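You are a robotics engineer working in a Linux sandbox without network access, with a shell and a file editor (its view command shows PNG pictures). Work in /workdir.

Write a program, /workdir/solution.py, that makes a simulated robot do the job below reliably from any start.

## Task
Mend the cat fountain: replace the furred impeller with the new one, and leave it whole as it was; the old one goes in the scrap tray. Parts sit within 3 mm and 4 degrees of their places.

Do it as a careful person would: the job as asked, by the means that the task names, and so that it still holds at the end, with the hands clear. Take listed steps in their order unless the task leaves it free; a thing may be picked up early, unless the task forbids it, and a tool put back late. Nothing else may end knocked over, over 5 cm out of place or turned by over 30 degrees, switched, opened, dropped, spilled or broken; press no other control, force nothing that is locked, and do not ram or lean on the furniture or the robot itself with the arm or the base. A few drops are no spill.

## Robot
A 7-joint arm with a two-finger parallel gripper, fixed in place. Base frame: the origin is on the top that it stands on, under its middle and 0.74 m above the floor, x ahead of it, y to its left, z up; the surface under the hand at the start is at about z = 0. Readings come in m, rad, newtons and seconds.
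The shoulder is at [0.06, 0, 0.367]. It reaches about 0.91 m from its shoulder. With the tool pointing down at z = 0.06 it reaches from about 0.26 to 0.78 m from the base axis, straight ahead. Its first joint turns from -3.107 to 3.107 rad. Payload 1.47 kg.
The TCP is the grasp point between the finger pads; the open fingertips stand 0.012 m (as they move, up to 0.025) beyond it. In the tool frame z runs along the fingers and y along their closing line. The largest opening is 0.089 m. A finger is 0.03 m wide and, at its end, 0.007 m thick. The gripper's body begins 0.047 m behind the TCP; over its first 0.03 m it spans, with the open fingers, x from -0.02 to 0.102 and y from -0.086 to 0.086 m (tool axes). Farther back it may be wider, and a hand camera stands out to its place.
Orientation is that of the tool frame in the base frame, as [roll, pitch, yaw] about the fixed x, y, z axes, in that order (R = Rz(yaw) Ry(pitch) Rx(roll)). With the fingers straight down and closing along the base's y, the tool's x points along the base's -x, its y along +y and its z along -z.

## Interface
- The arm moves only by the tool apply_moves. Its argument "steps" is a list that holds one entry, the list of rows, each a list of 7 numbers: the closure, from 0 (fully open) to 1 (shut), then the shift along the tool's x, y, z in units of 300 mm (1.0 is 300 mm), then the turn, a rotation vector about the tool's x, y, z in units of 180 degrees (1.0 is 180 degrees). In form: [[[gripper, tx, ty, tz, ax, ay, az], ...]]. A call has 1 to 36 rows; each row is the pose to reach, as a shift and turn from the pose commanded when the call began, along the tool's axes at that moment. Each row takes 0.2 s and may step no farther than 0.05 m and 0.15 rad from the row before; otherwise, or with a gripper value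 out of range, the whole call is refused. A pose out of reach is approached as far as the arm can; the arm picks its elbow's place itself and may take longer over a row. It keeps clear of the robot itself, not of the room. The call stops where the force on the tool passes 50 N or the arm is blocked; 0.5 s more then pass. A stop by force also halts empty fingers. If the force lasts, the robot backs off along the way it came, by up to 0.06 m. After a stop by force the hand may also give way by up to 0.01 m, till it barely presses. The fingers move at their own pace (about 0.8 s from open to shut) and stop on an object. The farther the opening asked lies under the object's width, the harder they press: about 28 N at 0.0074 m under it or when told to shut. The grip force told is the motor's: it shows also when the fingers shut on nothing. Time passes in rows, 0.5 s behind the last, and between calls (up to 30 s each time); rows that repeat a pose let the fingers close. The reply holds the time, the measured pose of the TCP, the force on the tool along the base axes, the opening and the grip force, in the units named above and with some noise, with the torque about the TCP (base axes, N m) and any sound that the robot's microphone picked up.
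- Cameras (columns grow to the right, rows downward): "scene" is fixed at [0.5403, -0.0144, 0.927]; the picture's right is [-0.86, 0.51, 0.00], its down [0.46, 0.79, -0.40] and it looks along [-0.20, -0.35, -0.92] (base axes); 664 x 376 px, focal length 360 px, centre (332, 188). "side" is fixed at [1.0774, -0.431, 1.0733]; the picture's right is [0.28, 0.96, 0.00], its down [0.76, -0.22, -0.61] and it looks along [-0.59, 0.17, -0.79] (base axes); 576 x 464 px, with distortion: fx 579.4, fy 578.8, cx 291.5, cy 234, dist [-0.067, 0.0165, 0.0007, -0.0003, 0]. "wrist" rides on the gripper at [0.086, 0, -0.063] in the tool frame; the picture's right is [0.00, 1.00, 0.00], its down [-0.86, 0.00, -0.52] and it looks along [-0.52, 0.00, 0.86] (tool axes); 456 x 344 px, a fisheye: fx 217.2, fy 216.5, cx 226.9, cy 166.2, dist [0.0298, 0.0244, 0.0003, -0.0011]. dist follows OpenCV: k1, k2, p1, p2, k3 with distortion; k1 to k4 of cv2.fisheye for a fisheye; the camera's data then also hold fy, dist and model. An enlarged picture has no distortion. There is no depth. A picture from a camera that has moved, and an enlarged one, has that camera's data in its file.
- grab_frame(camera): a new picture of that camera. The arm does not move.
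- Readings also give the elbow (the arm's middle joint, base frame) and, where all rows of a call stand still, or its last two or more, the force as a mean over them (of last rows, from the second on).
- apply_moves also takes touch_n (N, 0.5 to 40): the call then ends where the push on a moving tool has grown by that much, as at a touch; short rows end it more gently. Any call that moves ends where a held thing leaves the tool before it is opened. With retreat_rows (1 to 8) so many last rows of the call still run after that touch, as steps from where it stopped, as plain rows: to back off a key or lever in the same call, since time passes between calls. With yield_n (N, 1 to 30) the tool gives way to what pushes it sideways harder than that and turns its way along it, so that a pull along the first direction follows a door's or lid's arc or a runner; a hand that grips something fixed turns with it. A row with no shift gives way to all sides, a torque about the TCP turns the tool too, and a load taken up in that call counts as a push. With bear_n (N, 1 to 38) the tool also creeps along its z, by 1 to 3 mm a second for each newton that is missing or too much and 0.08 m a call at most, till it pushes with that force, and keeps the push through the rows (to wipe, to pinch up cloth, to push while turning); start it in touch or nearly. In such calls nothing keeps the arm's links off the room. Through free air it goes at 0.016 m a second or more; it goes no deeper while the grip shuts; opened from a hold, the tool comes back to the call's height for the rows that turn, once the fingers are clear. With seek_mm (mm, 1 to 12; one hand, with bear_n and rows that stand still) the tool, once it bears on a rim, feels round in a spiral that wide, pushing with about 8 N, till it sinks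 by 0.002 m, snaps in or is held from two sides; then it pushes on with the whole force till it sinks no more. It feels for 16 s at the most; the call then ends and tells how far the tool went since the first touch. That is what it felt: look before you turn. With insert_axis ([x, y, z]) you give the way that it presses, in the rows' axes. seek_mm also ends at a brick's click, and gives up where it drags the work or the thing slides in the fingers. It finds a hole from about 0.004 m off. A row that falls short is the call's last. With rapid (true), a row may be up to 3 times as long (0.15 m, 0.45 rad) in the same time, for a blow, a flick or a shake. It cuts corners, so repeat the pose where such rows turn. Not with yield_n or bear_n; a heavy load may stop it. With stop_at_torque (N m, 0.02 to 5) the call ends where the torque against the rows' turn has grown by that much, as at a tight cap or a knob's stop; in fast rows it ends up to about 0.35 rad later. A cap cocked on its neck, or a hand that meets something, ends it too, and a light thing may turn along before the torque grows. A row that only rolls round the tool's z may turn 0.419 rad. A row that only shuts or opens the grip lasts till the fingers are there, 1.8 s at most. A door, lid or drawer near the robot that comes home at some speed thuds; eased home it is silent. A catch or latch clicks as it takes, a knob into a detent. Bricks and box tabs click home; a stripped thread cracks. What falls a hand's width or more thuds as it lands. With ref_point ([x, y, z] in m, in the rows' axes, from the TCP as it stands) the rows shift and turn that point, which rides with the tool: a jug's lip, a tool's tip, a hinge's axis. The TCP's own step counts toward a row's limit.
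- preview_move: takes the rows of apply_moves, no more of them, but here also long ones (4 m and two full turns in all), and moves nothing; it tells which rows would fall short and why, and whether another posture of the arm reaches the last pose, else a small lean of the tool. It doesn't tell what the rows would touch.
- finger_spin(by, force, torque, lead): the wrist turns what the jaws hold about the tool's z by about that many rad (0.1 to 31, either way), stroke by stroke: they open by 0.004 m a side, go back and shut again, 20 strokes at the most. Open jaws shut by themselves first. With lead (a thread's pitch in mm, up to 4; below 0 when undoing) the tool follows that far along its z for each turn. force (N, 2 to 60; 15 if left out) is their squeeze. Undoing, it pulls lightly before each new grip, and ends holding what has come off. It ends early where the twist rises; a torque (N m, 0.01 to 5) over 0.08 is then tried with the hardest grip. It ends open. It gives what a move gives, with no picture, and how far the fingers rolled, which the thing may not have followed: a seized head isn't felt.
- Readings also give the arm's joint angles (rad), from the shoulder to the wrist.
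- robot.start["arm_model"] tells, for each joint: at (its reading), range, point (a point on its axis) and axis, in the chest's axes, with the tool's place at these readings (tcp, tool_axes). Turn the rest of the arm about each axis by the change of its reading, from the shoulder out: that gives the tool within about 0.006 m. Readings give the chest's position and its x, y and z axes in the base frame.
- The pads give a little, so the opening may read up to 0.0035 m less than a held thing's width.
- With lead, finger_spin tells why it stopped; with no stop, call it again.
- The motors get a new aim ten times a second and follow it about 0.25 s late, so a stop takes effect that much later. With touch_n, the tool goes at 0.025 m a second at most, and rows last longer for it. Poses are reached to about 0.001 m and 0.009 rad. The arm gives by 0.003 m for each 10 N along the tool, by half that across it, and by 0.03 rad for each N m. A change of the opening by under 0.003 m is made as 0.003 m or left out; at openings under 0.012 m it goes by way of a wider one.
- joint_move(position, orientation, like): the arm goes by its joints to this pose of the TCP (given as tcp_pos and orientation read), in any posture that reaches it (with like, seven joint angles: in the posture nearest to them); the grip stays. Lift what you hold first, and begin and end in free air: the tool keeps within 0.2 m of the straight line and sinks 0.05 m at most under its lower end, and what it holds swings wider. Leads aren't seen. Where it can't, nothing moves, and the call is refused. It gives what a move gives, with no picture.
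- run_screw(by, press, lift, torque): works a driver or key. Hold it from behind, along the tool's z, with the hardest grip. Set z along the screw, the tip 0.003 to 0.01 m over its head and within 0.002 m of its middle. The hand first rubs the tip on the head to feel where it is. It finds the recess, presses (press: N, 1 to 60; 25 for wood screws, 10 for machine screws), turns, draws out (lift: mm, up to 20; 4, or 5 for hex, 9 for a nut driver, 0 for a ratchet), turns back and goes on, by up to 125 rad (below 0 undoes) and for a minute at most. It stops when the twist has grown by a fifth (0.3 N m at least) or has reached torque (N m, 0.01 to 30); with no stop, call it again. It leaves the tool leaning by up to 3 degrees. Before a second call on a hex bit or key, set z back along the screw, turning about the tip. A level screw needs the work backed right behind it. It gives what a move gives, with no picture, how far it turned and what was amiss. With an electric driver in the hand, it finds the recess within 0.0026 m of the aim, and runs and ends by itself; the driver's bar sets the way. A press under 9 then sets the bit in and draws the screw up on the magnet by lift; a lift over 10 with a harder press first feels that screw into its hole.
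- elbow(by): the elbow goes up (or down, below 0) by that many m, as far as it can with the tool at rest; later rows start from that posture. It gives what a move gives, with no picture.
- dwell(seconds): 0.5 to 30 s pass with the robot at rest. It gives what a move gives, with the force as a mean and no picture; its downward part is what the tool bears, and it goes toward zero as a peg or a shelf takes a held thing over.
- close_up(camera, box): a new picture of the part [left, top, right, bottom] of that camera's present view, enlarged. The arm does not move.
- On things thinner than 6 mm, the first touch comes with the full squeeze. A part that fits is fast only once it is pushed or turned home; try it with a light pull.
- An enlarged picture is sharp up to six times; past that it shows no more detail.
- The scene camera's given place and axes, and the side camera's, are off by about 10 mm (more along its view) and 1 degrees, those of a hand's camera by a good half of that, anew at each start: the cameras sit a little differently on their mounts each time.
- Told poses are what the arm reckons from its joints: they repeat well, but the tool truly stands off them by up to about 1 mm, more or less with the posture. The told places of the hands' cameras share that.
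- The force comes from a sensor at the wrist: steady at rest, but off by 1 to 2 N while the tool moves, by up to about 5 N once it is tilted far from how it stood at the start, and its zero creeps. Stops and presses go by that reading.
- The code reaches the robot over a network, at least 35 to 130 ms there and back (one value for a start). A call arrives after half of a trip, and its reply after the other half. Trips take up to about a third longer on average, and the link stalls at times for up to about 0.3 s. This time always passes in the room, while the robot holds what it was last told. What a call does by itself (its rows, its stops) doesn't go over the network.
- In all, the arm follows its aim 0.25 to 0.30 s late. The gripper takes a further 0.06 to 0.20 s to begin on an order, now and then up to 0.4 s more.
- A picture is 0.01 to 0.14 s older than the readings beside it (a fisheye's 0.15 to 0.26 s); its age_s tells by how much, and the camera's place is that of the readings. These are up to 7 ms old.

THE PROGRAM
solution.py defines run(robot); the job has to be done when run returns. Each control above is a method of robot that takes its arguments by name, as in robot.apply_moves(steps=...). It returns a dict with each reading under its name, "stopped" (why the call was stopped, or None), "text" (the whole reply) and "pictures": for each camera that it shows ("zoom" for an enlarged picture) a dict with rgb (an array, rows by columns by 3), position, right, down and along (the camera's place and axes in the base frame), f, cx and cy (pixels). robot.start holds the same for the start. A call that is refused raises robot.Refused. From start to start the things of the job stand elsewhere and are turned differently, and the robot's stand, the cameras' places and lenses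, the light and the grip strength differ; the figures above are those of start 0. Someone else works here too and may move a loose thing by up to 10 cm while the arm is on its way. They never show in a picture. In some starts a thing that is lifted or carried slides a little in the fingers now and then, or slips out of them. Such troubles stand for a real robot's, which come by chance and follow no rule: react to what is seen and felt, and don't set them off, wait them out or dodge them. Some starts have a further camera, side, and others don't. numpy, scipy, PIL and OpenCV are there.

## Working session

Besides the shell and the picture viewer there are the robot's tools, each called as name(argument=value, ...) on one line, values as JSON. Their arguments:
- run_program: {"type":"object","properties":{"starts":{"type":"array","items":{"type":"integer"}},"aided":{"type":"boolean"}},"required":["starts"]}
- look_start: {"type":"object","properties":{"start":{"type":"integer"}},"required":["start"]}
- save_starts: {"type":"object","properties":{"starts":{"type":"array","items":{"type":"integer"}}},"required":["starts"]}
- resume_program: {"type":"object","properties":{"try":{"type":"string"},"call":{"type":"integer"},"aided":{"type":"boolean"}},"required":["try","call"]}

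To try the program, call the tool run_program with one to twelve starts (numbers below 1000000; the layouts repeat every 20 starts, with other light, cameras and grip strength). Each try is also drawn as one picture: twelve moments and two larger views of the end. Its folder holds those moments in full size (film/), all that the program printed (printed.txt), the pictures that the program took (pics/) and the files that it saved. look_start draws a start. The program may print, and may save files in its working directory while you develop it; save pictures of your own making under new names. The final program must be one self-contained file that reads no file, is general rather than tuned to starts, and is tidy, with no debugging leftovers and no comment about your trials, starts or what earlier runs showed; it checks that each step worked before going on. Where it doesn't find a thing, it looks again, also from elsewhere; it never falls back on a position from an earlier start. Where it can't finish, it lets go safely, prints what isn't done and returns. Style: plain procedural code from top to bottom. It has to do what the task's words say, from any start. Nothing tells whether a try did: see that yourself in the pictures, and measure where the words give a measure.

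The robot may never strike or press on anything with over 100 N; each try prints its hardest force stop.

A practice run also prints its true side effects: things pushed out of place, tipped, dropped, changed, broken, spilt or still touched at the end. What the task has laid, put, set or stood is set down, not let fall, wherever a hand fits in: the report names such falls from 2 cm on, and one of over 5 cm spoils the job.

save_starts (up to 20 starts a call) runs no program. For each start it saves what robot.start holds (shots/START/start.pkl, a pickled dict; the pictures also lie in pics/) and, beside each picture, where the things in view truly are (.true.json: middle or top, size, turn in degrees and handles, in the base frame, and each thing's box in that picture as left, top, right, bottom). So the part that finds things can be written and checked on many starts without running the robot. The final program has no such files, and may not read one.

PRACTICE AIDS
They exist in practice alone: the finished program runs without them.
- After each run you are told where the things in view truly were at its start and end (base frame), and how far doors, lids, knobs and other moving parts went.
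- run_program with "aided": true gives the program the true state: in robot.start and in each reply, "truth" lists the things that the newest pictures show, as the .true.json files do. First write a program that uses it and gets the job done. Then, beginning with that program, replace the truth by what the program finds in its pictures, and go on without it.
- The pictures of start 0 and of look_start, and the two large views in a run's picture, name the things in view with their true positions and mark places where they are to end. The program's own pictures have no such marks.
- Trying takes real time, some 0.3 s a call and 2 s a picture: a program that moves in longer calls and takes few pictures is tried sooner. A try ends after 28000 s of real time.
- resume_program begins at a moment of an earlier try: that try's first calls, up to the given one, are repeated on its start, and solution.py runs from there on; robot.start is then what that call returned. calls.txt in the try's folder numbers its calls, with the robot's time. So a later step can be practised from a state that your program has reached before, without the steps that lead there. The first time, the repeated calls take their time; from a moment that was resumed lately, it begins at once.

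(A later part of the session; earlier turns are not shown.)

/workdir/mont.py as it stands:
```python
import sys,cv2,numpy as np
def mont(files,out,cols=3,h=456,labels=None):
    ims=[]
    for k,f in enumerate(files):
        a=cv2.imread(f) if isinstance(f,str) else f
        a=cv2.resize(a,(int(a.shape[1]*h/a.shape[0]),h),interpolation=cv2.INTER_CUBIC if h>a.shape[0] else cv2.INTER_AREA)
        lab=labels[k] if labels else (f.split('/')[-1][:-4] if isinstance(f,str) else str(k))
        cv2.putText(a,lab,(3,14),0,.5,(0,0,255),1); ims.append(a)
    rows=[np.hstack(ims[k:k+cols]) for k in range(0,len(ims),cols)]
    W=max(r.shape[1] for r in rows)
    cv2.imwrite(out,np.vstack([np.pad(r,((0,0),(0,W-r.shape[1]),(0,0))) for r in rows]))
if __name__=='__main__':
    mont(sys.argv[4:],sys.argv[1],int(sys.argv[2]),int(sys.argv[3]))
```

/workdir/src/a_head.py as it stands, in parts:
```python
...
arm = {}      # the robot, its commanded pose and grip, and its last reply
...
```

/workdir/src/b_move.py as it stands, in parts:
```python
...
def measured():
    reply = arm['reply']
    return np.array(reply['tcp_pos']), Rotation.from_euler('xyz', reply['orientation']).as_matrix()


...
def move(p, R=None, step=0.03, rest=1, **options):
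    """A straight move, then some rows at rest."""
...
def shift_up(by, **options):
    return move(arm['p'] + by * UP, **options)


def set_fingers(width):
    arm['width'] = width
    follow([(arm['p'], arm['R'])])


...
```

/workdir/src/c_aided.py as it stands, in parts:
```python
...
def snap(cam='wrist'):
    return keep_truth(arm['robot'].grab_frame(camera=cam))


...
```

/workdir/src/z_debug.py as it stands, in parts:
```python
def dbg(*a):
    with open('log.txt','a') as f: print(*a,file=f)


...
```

```bash
cd /workdir; ls runs/008_start10; grep -v "^   \. " runs/008_start10/log.txt | grep -v "travel level" | cut -c1-150; grep -B8 -A14 "SET cover" runs/008_start10/log.txt | tail -16 | cut -c1-130; grep -E "heard" runs/008_start10/log.txt | cut -c1-200
```

```text
calls.txt
film
film.png
log.txt
pics
printed.txt
solution.py
[3.1] plan dish cost 0.86 lean 0.0 [0.3  0.07 0.  ]
[3.1] plan spout cost 0.40 lean 0.0 [ 0.74 -0.19  0.  ]
[12.8] INHAND spout off mm [-0.7 -0.5  1. ] tilt 0 yaw 0.1 w 0.0464
[17.0] INHAND spout off mm [-0.8 -0.3  0.3] tilt 1 yaw 0.3 w 0.0464
[19.8] SET spout height over seat 0.0005
[22.2] DONE spout [0.74, -0.19, 0.016] 130.0 0 wanted [ 0.74 -0.19  0.  ]
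[22.2] plan dish cost 0.86 lean 0.0 [0.3  0.07 0.  ]
[31.8] INHAND dish off mm [ 0.5 -0.1 -0.4] tilt 0 yaw 0.1 w 0.0496
[38.7] INHAND dish off mm [ 0.5  0.  -1.1] tilt 0 yaw 0.2 w 0.0496
[41.5] SET dish height over seat -0.0011
[43.6] DONE dish [0.302, 0.072, 0.013] 164.0 0 wanted [0.3  0.07 0.  ]
[43.6] plan filter cost 0.00 lean 0.0 [0.3   0.07  0.026]
[57.2] INHAND filter off mm [ 0.4 -0.2  2.7] tilt 0 yaw 0.5 w 0.0396
[64.1] INHAND filter off mm [ 0.4 -0.   0.3] tilt 0 yaw 0.3 w 0.0396
[66.9] SET filter height over seat -0.0003
[69.2] DONE filter [0.301, 0.072, 0.037] 164.0 0 wanted [0.3   0.07  0.026]
[69.2] plan carrier cost 0.00 lean 0.0 [0.3   0.07  0.048]
[82.7] INHAND carrier off mm [0.2 0.5 2.2] tilt 0 yaw 0.2 w 0.0275
[89.3] INHAND carrier off mm [ 0.2 -0.7  0.4] tilt 0 yaw 0.3 w 0.0275
[92.1] SET carrier height over seat 0.0003
[94.3] DONE carrier [0.302, 0.073, 0.063] 163.0 0 wanted [0.3   0.07  0.048]
[94.3] plan cover cost 0.61 lean 0.0 [ 0.65 -0.1   0.  ]
[110.1] INHAND cover off mm [-0.  -0.9  2.4] tilt 0 yaw 0.2 w 0.0156
[111.8] INHAND cover off mm [ 0.4 -0.6  2.3] tilt 0 yaw 0.3 w 0.0156
[115.7] INHAND cover off mm [0.3 0.4 0.3] tilt 0 yaw 0.1 w 0.0156
[118.6] SET cover height over seat 0.0001
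[121.0] DONE cover [0.651, -0.099, 0.045] 125.0 0 wanted [ 0.65 -0.1   0.  ]
[121.0] plan old impeller cost 1.35 lean 0.0 [ 0.297 -0.113  0.004]
[133.3] INHAND old impeller off mm [-2.3 -0.6  1. ] tilt 0 yaw -0.1 w 0.0219
[140.2] INHAND old impeller off mm [-0.3  0.9  0.4] tilt 1 yaw 0.2 w 0.0219
[143.0] SET old impeller height over seat 0.0000
[145.2] DONE old impeller [0.298, -0.112, 0.018] -20.0 0 wanted [ 0.297 -0.113  0.004]
[145.2] plan new impeller cost 0.66 lean 0.1 [ 0.589 -0.249  0.014]
[158.7] INHAND new impeller off mm [-1.2 -0.4  3.2] tilt 1 yaw 0.1 w 0.0219
[164.9] INHAND new impeller off mm [ 0.6  0.3 -0.2] tilt 1 yaw 8.2 w 0.0216
[169.3] SET new impeller height over seat 0.0121
[172.1] DONE new impeller [0.589, -0.249, 0.028] -59.0 0 wanted [ 0.589 -0.249  0.014]
[172.1] plan cover cost 0.00 lean 0.0 [ 0.589 -0.249  0.019]
[180.7] INHAND cover off mm [-1.9 -0.7  0.8] tilt 0 yaw -0.1 w 0.0156
[186.2] INHAND cover off mm [ 0.7  0.7 -0.2] tilt 0 yaw -0.0 w 0.0156
[190.8] SET cover height over seat 0.0000
[212.3] DONE cover [0.589, -0.249, 0.064] 114.0 0 wanted [ 0.589 -0.249  0.019]
[212.3] plan carrier cost 0.00 lean 0.0 [ 0.589 -0.249  0.05 ]
[225.3] INHAND carrier off mm [ 0.2  0.3 -1.7] tilt 0 yaw -0.2 w 0.0275
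[231.8] INHAND carrier off mm [ 0.  -0.6  0.7] tilt 0 yaw -3.2 w 0.0275
[236.8] SET carrier height over seat 0.0003
[239.4] DONE carrier [0.59, -0.248, 0.065] 110.0 0 wanted [ 0.589 -0.249  0.05 ]
[239.4] plan filter cost 0.00 lean 0.0 [ 0.589 -0.249  0.053]
   CHANGED 251.9 dish [0.302, 0.072, 0.013] 164.0 -> [0.302, 0.071, 0.031] 164.0 0
[251.9] INHAND filter off mm [ 0.2  0.2 -2. ] tilt 0 yaw -0.1 w 0.0396
   CHANGED 260.7 dish [0.302, 0.071, 0.031] 164.0 -> [0.294, 0.078, 0.013] 164.0 0
[260.7] INHAND filter off mm [-0.2 -0.3 -0.6] tilt 1 yaw -0.3 w 0.0396
[265.5] SET filter height over seat -0.0002
[267.9] DONE filter [0.589, -0.247, 0.064] 114.0 0 wanted [ 0.589 -0.249  0.053]
[267.9] plan dish cost 0.00 lean 0.0 [ 0.589 -0.249  0.066]
[275.3] MOVED dish
[275.3] plan dish cost 0.00 lean 0.0 [ 0.589 -0.249  0.066]
[282.7] INHAND dish off mm [ 0.8 -0.  -3. ] tilt 0 yaw -0.1 w 0.0496
[290.1] INHAND dish off mm [-0.3 -0.6 -0.3] tilt 0 yaw -0.3 w 0.0496
[294.4] SET dish height over seat -0.0004
[296.8] DONE dish [0.59, -0.248, 0.079] 114.0 0 wanted [ 0.589 -0.249  0.066]
[296.8] plan spout cost 0.06 lean 0.0 [ 0.589 -0.249  0.092]
[308.9] INHAND spout off mm [-0.2 -0.4  1.8] tilt 0 yaw -0.2 w 0.0467
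[313.2] INHAND spout off mm [-0.5 -0.3 -0.5] tilt 0 yaw -4.2 w 0.0464
[316.4] SET spout height over seat -0.0002
[318.8] DONE spout [0.59, -0.249, 0.108] 109.0 0 wanted [ 0.589 -0.249  0.092]
   . 190.8 [0.5899, -0.2496, 0.0868] F [0.5, 0.3, -1.2] w 0.0156 27.3 q [-0.7, 0.8, 0.3, 1.7, -0.4, 0.7, 0.3] stopped in row 4: th
[190.8] SET cover height over seat 0.0000
   . 192.0 [0.5899, -0.2496, 0.0868] F [-0.28, 0.35, -0.12] w 0.0156 28.2 q [-0.7, 0.8, 0.3, 1.7, -0.4, 0.7, 0.3] 
   . 193.2 [0.59, -0.2496, 0.0868] F [-1.08, 0.61, 2.46] w 0.0156 27.8 q [-0.7, 0.8, 0.3, 1.7, -0.4, 0.7, 0.3] 
   . 194.4 [0.59, -0.2496, 0.0868] F [-2.04, 1.01, 4.62] w 0.0156 27.6 q [-0.7, 0.8, 0.3, 1.7, -0.4, 0.7, 0.3] 
   . 195.6 [0.59, -0.2496, 0.0868] F [-3.11, 1.46, 6.58] w 0.0156 27.4 q [-0.7, 0.8, 0.3, 1.7, -0.4, 0.7, 0.3] 
   . 196.8 [0.59, -0.2496, 0.0868] F [-4.23, 1.88, 8.55] w 0.0156 27.6 q [-0.7, 0.8, 0.3, 1.7, -0.4, 0.7, 0.3] 
   . 197.9 [0.5901, -0.2496, 0.0868] F [-5.34, 2.33, 10.49] w 0.0156 27.7 q [-0.7, 0.8, 0.3, 1.7, -0.4, 0.7, 0.3] 
   . 199.1 [0.5901, -0.2497, 0.0868] F [-6.42, 2.72, 12.43] w 0.0156 27.6 q [-0.7, 0.8, 0.3, 1.7, -0.4, 0.7, 0.3] 
   . 200.3 [0.5902, -0.2497, 0.0868] F [-7.47, 3.16, 14.37] w 0.0156 28.2 q [-0.7, 0.8, 0.3, 1.7, -0.4, 0.7, 0.3] 
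   . 201.5 [0.5902, -0.2497, 0.0867] F [-8.57, 3.55, 16.3] w 0.0156 27.5 q [-0.7, 0.8, 0.3, 1.7, -0.4, 0.7, 0.3] 
   . 202.7 [0.5903, -0.2497, 0.0867] F [-9.63, 3.97, 18.21] w 0.0156 28.0 q [-0.7, 0.8, 0.3, 1.7, -0.4, 0.7, 0.3] 
   . 203.9 [0.5903, -0.2498, 0.0867] F [-10.71, 4.41, 20.11] w 0.0156 27.8 q [-0.7, 0.8, 0.3, 1.7, -0.4, 0.7, 0.3] 
   . 205.1 [0.5904, -0.2498, 0.0867] F [-11.77, 4.81, 22.02] w 0.0156 27.5 q [-0.7, 0.8, 0.3, 1.7, -0.4, 0.7, 0.3] 
   . 206.3 [0.5903, -0.2498, 0.0867] F [1.18, -0.34, -1.2] w 0.0156 27.5 q [-0.7, 0.8, 0.3, 1.7, -0.4, 0.7, 0.3] 
   . 207.5 [0.5903, -0.2498, 0.0867] F [0.69, -0.19, -2.36] w 0.0156 27.9 q [-0.7, 0.8, 0.3, 1.7, -0.4, 0.7, 0.3] 
   . 110.1 [0.5885, -0.2496, 0.0919] F [-0.54, 0.08, -0.24] w 0.0156 26.8 q [-0.5, 0.7, 0.1, 1.7, -0.1, 0.7, 0.2]  heard: pop
   . 190.8 [0.5899, -0.2496, 0.0868] F [0.5, 0.3, -1.2] w 0.0156 27.3 q [-0.7, 0.8, 0.3, 1.7, -0.4, 0.7, 0.3] stopped in row 4: the force on the tool changed by as much as was asked; the commanded pos
```

```bash
cd /workdir; awk '/plan filter/{n++} n==2' runs/008_start10/log.txt | head -19 | cut -c1-150; grep -A5 "   . 207.5" runs/008_start10/log.txt | cut -c1-120;  awk '$2>220 && $2<266' runs/008_start10/calls.txt | grep grab; ls runs/008_start10/pics/*.png | wc -l; ls runs/008_start10/pics/*.png | tail -24 | xargs -n1 basename | tr '\n' ' '; ls runs/008_start10/film
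```

```text
[239.4] plan filter cost 0.00 lean 0.0 [ 0.589 -0.249  0.053]
[239.4] travel level 0.230 short 0.000
   . 240.7 [0.5883, -0.247, 0.23] F [-0.1, -0.1, -0.3] w 0.0588 0.0 q [-0.6, 0.5, 0.2, 1.7, -0.1, 1.0, 0.2] 
   . 243.8 [0.2984, 0.0704, 0.2261] F [-0.2, 0.0, -0.1] w 0.0588 0.0 q [-0.1, -0.8, 0.5, 2.9, 0.4, 0.9, -0.4] 
   . 245.4 [0.2999, 0.07, 0.1072] F [-0.1, 0.3, -0.4] w 0.0588 0.0 q [-0.3, -0.2, 0.7, 3.0, 0.4, 0.3, -0.3] 
   . 246.3 [0.3013, 0.0716, 0.1071] F [-0.2, 0.2, -0.4] w 0.0588 0.0 q [-0.3, -0.2, 0.7, 3.0, 0.4, 0.3, -0.3] 
   . 249.1 [0.3015, 0.0714, 0.0567] F [-0.4, 0.2, -0.3] w 0.0588 0.0 q [-0.2, 0.2, 0.2, 2.9, -1.0, 0.1, 0.7] 
   . 250.7 [0.3022, 0.0713, 0.0582] F [-1.08, -0.05, 8.09] w 0.0396 28.0 q [-0.2, 0.2, 0.3, 2.9, -1.0, 0.1, 0.7] 
   . 251.9 [0.3016, 0.0712, 0.0765] F [-0.3, -0.2, -1.7] w 0.0396 27.6 q [-0.5, 0.1, 0.7, 3.0, -0.5, 0.1, 0.3] 
   CHANGED 251.9 dish [0.302, 0.072, 0.013] 164.0 -> [0.302, 0.071, 0.031] 164.0 0
[251.9] INHAND filter off mm [ 0.2  0.2 -2. ] tilt 0 yaw -0.1 w 0.0396
[251.9] travel level 0.240 short 0.000
   . 255.2 [0.3006, 0.0727, 0.2356] F [-0.4, 0.2, -0.6] w 0.0396 27.8 q [0.1, -0.7, 0.3, 2.9, 0.2, 0.9, -0.2] 
   . 259.2 [0.5881, -0.2467, 0.2396] F [-0.1, 0.5, -0.9] w 0.0396 28.1 q [-0.4, 0.4, -0.0, 1.7, 0.0, 1.0, 0.1] 
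   . 260.7 [0.5887, -0.2469, 0.1519] F [-0.2, 0.5, -0.7] w 0.0396 28.2 q [-0.4, 0.6, -0.0, 1.8, 0.0, 0.8, 0.1] 
   CHANGED 260.7 dish [0.302, 0.071, 0.031] 164.0 -> [0.294, 0.078, 0.013] 164.0 0
[260.7] INHAND filter off mm [-0.2 -0.3 -0.6] tilt 1 yaw -0.3 w 0.0396
   . 261.9 [0.5887, -0.2469, 0.1521] F [-0.13, 0.39, -0.61] w 0.0396 27.5 q [-0.4, 0.6, -0.0, 1.8, 0.0, 0.8, 0.1] 
   . 265.5 [0.5886, -0.2472, 0.0853] F [-0.4, 0.1, 0.1] w 0.0396 27.6 q [-0.4, 0.7, -0.0, 1.8, 0.0, 0.7, 0.1] stopped in row 4: the force on the tool 
   . 207.5 [0.5903, -0.2498, 0.0867] F [0.69, -0.19, -2.36] w 0.0156 27.9 q [-0.7, 0.8, 0.3, 1.7, -0.4, 0.7, 0.3] 
   . 208.7 [0.5902, -0.2497, 0.0867] F [1.41, -0.47, -4.99] w 0.0156 28.1 q [-0.7, 0.8, 0.3, 1.7, -0.4, 0.7, 0.3] 
   . 209.7 [0.5903, -0.2497, 0.0867] F [0.2, 0.1, -3.2] w 0.0156 27.3 q [-0.7, 0.8, 0.3, 1.7, -0.4, 0.7, 0.3] 
   . 210.9 [0.5902, -0.2499, 0.0876] F [0.12, 0.08, -1.06] w 0.0316 0.1 q [-0.7, 0.8, 0.3, 1.7, -0.4, 0.7, 0.3] 
   . 212.3 [0.5898, -0.2493, 0.1491] F [0.2, 0.1, 0.0] w 0.0316 0.0 q [-0.8, 0.6, 0.4, 1.7, -0.3, 0.8, 0.3] 
[212.3] DONE cover [0.589, -0.249, 0.064] 114.0 0 wanted [ 0.589 -0.249  0.019]
175 225.3 s grab_frame
179 231.9 s grab_frame
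180 231.9 s grab_frame
185 239.4 s grab_frame
189 245.5 s grab_frame
194 251.9 s grab_frame
198 260.8 s grab_frame
199 260.9 s grab_frame
66
199_wrist.png 204_wrist.png 209_wrist.png 210_wrist.png 215_wrist.png 220_wrist.png 225_wrist.png 230_wrist.png 231_wrist.png 236_wrist.png 241_wrist.png 242_wrist.png 244_wrist.png 249_wrist.png 254_wrist.png 255_wrist.png 260_wrist.png 264_wrist.png 270_wrist.png 274_wrist.png 275_wrist.png 280_wrist.png 282_wrist.png 283_scene.png 00_0s.png
01_17s.png
02_43s.png
03_62s.png
04_88s.png
05_105s.png
06_132s.png
07_156s.png
08_194s.png
09_230s.png
10_289s.png
11_321s.png
```

```bash
cd /workdir/runs/008_start10/pics; python3 /workdir/mont.py /workdir/v1.png 4 344 220_wrist.png 225_wrist.png 230_wrist.png 244_wrist.png ../film/09_230s.png ../film/04_88s.png ../film/08_194s.png; awk '/plan carrier/{n++} n==2' ../log.txt | head -18 | cut -c1-130
```

```text
[212.3] plan carrier cost 0.00 lean 0.0 [ 0.589 -0.249  0.05 ]
[212.3] travel level 0.233 short 0.000
   . 213.6 [0.5896, -0.2484, 0.2332] F [-0.2, 0.2, -0.1] w 0.0476 0.1 q [-0.8, 0.5, 0.4, 1.7, -0.2, 1.0, 0.2] 
   . 217.1 [0.2992, 0.0711, 0.232] F [-0.1, 0.0, -0.3] w 0.0476 0.1 q [-0.2, -0.8, 0.5, 2.9, 0.4, 1.0, -0.4] 
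   . 218.7 [0.2995, 0.0714, 0.1319] F [0.2, 0.1, -0.1] w 0.0476 0.0 q [-0.2, -0.3, 0.7, 3.0, 0.5, 0.4, -0.4] 
   . 219.6 [0.3022, 0.0736, 0.1319] F [-0.4, 0.1, 0.0] w 0.0476 0.1 q [-0.2, -0.3, 0.7, 3.0, 0.5, 0.4, -0.4] 
   . 222.4 [0.3015, 0.0733, 0.0817] F [-0.1, 0.3, 0.1] w 0.0476 0.0 q [-0.5, 0.0, 0.8, 3.0, -0.2, 0.1, 0.1] 
   . 223.8 [0.3015, 0.0733, 0.0816] F [-0.11, 0.27, 0.2] w 0.0275 27.5 q [-0.5, 0.0, 0.8, 3.0, -0.2, 0.1, 0.1] 
   . 225.3 [0.3016, 0.0733, 0.1021] F [-0.2, 0.0, -1.0] w 0.0275 27.8 q [-0.4, -0.1, 0.8, 3.0, 0.4, 0.2, -0.3] 
[225.3] INHAND carrier off mm [ 0.2  0.3 -1.7] tilt 0 yaw -0.2 w 0.0275
[225.3] travel level 0.243 short 0.000
   . 227.0 [0.3012, 0.0741, 0.242] F [-0.2, 0.2, -1.1] w 0.0275 27.5 q [-0.2, -0.8, 0.5, 2.9, 0.4, 1.0, -0.4] 
   . 230.4 [0.5887, -0.2472, 0.2433] F [-0.2, 0.0, -1.3] w 0.0275 28.0 q [-0.6, 0.5, 0.2, 1.7, -0.1, 1.0, 0.2] 
   . 231.8 [0.5886, -0.247, 0.1538] F [0.0, 0.2, -0.6] w 0.0275 27.7 q [-0.7, 0.6, 0.2, 1.7, -0.2, 0.8, 0.2] 
[231.8] INHAND carrier off mm [ 0.  -0.6  0.7] tilt 0 yaw -3.2 w 0.0275
   . 232.9 [0.5885, -0.247, 0.1536] F [-0.1, 0.24, -0.97] w 0.0275 28.3 q [-0.7, 0.6, 0.2, 1.8, -0.2, 0.8, 0.2] 
   . 236.8 [0.5901, -0.2481, 0.0834] F [-0.5, 0.4, 0.2] w 0.0275 28.2 q [-0.6, 0.7, 0.2, 1.7, -0.2, 0.7, 0.2] stopped in row 4: th
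[236.8] SET carrier height over seat 0.0003
```

View /workdir/v1.png

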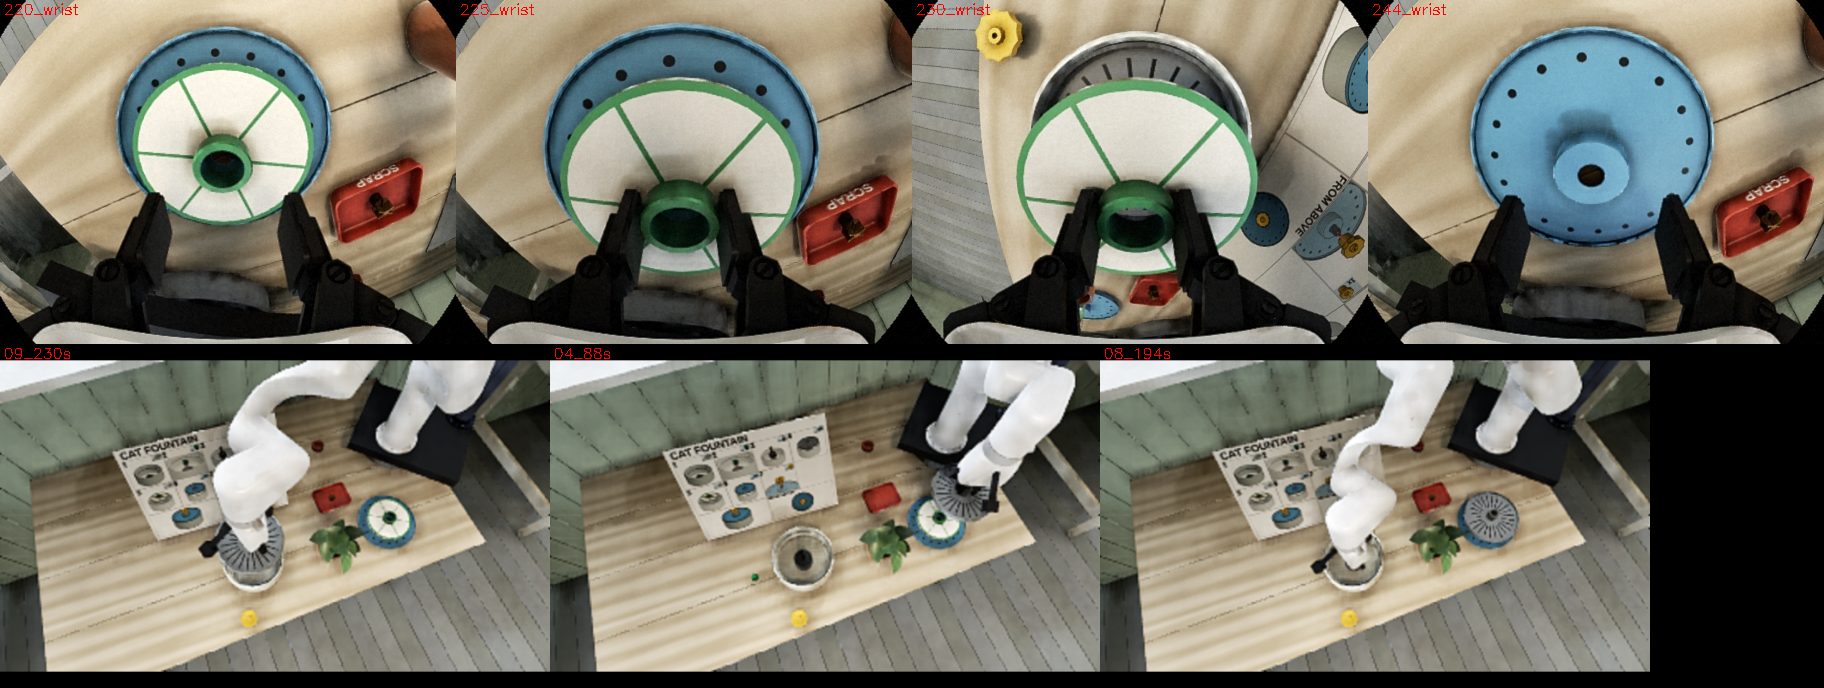

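```bash
cd /workdir; sed -n 186,190p runs/008_start10/calls.txt; cat > e.py <<'E'
def run(robot):
    arm.update(robot=robot, reply=robot.start, width=0.059, heard='')
    arm['p'], arm['R'] = measured()
    for z in (0.064,0.061,0.059,0.057,0.055):
        dbg('TRY',z)
        move(np.array([.3015,.0715,z+.01]),step=.01,rest=3); move(np.array([.3015,.0715,z]),step=.004,rest=3)
        set_fingers(.027); shift_up(.012,step=.004,rest=3); s=snap(); dbg(s['dish']['centre'],s['filter']['centre'])
        shift_up(-.012,step=.004,rest=3); set_fingers(.059)
E
cat src/a_head.py src/b_move.py src/c_aided.py src/z_debug.py e.py > solution.py
```

```text
186 240.7 s apply_moves
187 243.8 s apply_moves
188 245.4 s apply_moves
189 245.5 s grab_frame
190 246.3 s apply_moves
```

resume_program(try="008_start10", call=188, aided=true)

```text
start 10: the program ran to its end; ended at 294 s after 35 calls; force stops 1, the hardest at 64 N; side effects: none; picture: runs/009_start10/film.png
truly, at the start (base frame, m): fountain basin middle [0.588, -0.251, 0.036], turned 114.0 degrees; new impeller middle [0.691, -0.357, 0.014], turned -129.0 degrees; drinking dish middle [0.588, -0.251, 0.079], turned 114.0 degrees; flower spout middle [0.588, -0.251, 0.108], turned 114.0 degrees; scrap tray inside top [0.297, -0.113, 0.004], turned -45.0 degrees; cat fountain leaflet middle [0.439, -0.454, 0.133], turned 132.0 degrees; cedar ring middle [0.127, -0.226, 0.008], turned -136.0 degrees; scrap tray middle [0.297, -0.113, 0.011], turned 135.0 degrees
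truly, at the end (base frame, m): fountain basin middle [0.589, -0.249, 0.036], turned 114.0 degrees; new impeller middle [0.589, -0.249, 0.028], turned -59.0 degrees; filter carrier middle [0.59, -0.248, 0.065], turned 110.0 degrees; carbon filter middle [0.306, 0.072, 0.037], turned 164.0 degrees; drinking dish middle [0.301, 0.073, 0.013], turned 164.0 degrees; flower spout middle [0.74, -0.19, 0.016], turned 130.0 degrees; pump cover middle [0.589, -0.249, 0.064], turned 114.0 degrees; furred impeller middle [0.298, -0.112, 0.018], turned -20.0 degrees; scrap tray inside top [0.297, -0.113, 0.004], turned -45.0 degrees; scrap tray middle [0.297, -0.113, 0.011], turned 135.0 degrees; jade cutting middle [0.481, -0.043, 0.094], turned -27.0 degrees; cedar ring middle [0.127, -0.226, 0.008], turned -136.0 degrees
```

```bash
cd /workdir; cut -c1-130 $(ls -d runs/* | tail -1)/log.txt
```

```text
TRY 0.064
   . 247.4 [0.3011, 0.0715, 0.0733] F [-0.39, 0.16, -0.03] w 0.0588 0.0 q [-0.5, 0.1, 0.6, 3.0, -0.7, 0.1, 0.4] 
   . 249.2 [0.3006, 0.0717, 0.0636] F [-0.29, 0.12, 0.15] w 0.0588 0.0 q [-0.4, 0.2, 0.4, 2.9, -1.0, 0.1, 0.6] 
   . 250.8 [0.3006, 0.0717, 0.0636] F [-0.32, 0.06, 0.57] w 0.0396 27.9 q [-0.4, 0.2, 0.4, 2.9, -1.0, 0.1, 0.6] 
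   . 252.6 [0.3009, 0.0717, 0.0755] F [-0.2, -0.06, -0.69] w 0.0396 28.0 q [-0.5, 0.1, 0.7, 3.0, -0.6, 0.1, 0.4] 
[0.302, 0.072, 0.013] [0.302, 0.072, 0.049]
   . 254.5 [0.3011, 0.0711, 0.0637] F [-0.45, -0.04, -0.55] w 0.0396 27.9 q [-0.4, 0.2, 0.4, 2.9, -0.9, 0.1, 0.6] 
   . 255.7 [0.3011, 0.0711, 0.0637] F [-0.44, -0.06, -0.17] w 0.0588 0.1 q [-0.4, 0.2, 0.4, 2.9, -0.9, 0.1, 0.6] 
TRY 0.061
   . 257.1 [0.3012, 0.0711, 0.0705] F [-0.21, 0.04, -0.14] w 0.0588 0.0 q [-0.5, 0.1, 0.6, 3.0, -0.7, 0.1, 0.5] 
   . 258.9 [0.3011, 0.0713, 0.0605] F [-0.43, 0.12, -0.21] w 0.0588 0.1 q [-0.3, 0.2, 0.4, 2.9, -1.0, 0.1, 0.7] 
   . 260.2 [0.3009, 0.0713, 0.0605] F [-0.5, 0.2, 0.22] w 0.0396 27.5 q [-0.3, 0.2, 0.4, 2.9, -1.0, 0.1, 0.7] 
   . 262.0 [0.301, 0.0709, 0.0726] F [-0.12, 0.27, -0.75] w 0.0396 27.7 q [-0.5, 0.1, 0.6, 3.0, -0.7, 0.1, 0.4] 
[0.302, 0.072, 0.013] [0.302, 0.071, 0.049]
   . 263.9 [0.3013, 0.0717, 0.0607] F [-0.35, 0.22, -0.74] w 0.0396 28.5 q [-0.3, 0.2, 0.4, 2.9, -1.0, 0.1, 0.7] 
   . 265.1 [0.3013, 0.0717, 0.0607] F [-0.34, 0.2, -0.37] w 0.0588 0.1 q [-0.3, 0.2, 0.4, 2.9, -1.0, 0.1, 0.7] 
TRY 0.059
   . 266.5 [0.3011, 0.0713, 0.0681] F [-0.2, 0.25, -0.17] w 0.0588 0.0 q [-0.4, 0.1, 0.5, 2.9, -0.8, 0.1, 0.5] 
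   . 268.3 [0.3004, 0.0711, 0.0589] F [-0.26, 0.14, -0.06] w 0.0588 0.2 q [-0.3, 0.2, 0.3, 2.9, -1.0, 0.1, 0.7] 
   . 269.5 [0.3004, 0.0711, 0.0589] F [-0.27, 0.14, 0.48] w 0.0396 28.1 q [-0.3, 0.2, 0.3, 2.9, -1.0, 0.1, 0.7] 
   . 271.4 [0.3007, 0.0716, 0.0705] F [-0.28, -0.07, -0.8] w 0.0396 27.8 q [-0.5, 0.1, 0.5, 3.0, -0.7, 0.1, 0.5] 
[0.302, 0.072, 0.013] [0.303, 0.072, 0.049]
   . 273.2 [0.3011, 0.0716, 0.0588] F [-0.54, 0.3, 0.8] w 0.0396 28.3 q [-0.3, 0.2, 0.3, 2.9, -1.0, 0.1, 0.7] 
   . 274.4 [0.3012, 0.0717, 0.0587] F [-0.37, 0.35, 0.02] w 0.0588 0.1 q [-0.3, 0.2, 0.3, 2.9, -1.0, 0.1, 0.7] 
TRY 0.057
   . 275.8 [0.3012, 0.0717, 0.066] F [-0.42, 0.36, -0.13] w 0.0588 0.0 q [-0.4, 0.2, 0.4, 2.9, -0.8, 0.1, 0.5] 
   . 277.6 [0.3005, 0.0714, 0.0568] F [-0.31, 0.1, -0.14] w 0.0588 0.0 q [-0.3, 0.2, 0.3, 2.9, -1.1, 0.1, 0.7] 
   . 279.1 [0.3009, 0.0712, 0.0582] F [-1.6, -0.77, 12.12] w 0.0396 28.0 q [-0.3, 0.2, 0.3, 2.9, -1.0, 0.1, 0.7] 
   . 281.1 [0.3011, 0.0716, 0.0685] F [-0.48, 0.12, -0.86] w 0.0396 28.2 q [-0.4, 0.1, 0.5, 2.9, -0.8, 0.1, 0.5] 
   CHANGED 281.1 filter [0.303, 0.072, 0.049] 164.0 -> [0.304, 0.072, 0.047] 164.0 1
[0.301, 0.072, 0.013] [0.304, 0.072, 0.047]
   . 283.0 [0.3021, 0.0713, 0.0582] F [-0.87, -1.53, 15.0] w 0.0396 28.5 q [-0.3, 0.2, 0.3, 2.9, -1.0, 0.1, 0.7] 
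   . 285.0 [0.3019, 0.0713, 0.0581] F [-0.47, 0.2, 0.51] w 0.0588 0.1 q [-0.3, 0.2, 0.3, 2.9, -1.0, 0.1, 0.7] 
TRY 0.055
   . 286.4 [0.3008, 0.0713, 0.0643] F [-0.59, 0.15, -0.24] w 0.0588 0.1 q [-0.3, 0.2, 0.4, 2.9, -0.9, 0.1, 0.6] 
   . 288.2 [0.3008, 0.0717, 0.0549] F [-1.87, -0.07, 6.71] w 0.0597 2.6 q [-0.2, 0.2, 0.2, 2.9, -1.1, 0.1, 0.7] 
   . 289.5 [0.3015, 0.0706, 0.0581] F [-3.07, -0.17, 20.69] w 0.0396 27.7 q [-0.3, 0.2, 0.3, 2.9, -1.0, 0.1, 0.6] stopped in row 1
   . 291.3 [0.3016, 0.0709, 0.0696] F [-0.55, 0.04, -0.76] w 0.0396 27.7 q [-0.4, 0.1, 0.5, 3.0, -0.7, 0.1, 0.4]  stops so far: 1,
   CHANGED 291.3 filter [0.304, 0.072, 0.047] 164.0 -> [0.305, 0.072, 0.048] 164.0 0
[0.301, 0.073, 0.013] [0.305, 0.072, 0.048]
   . 293.2 [0.3022, 0.0705, 0.0583] F [-0.44, -0.09, -0.34] w 0.0396 27.2 q [-0.3, 0.2, 0.3, 2.9, -1.0, 0.1, 0.6]  stops so far: 1
   . 294.4 [0.3022, 0.0705, 0.0583] F [-0.4, -0.06, -0.36] w 0.0588 0.0 q [-0.3, 0.2, 0.3, 2.9, -1.0, 0.1, 0.6]  stops so far: 1, 
```

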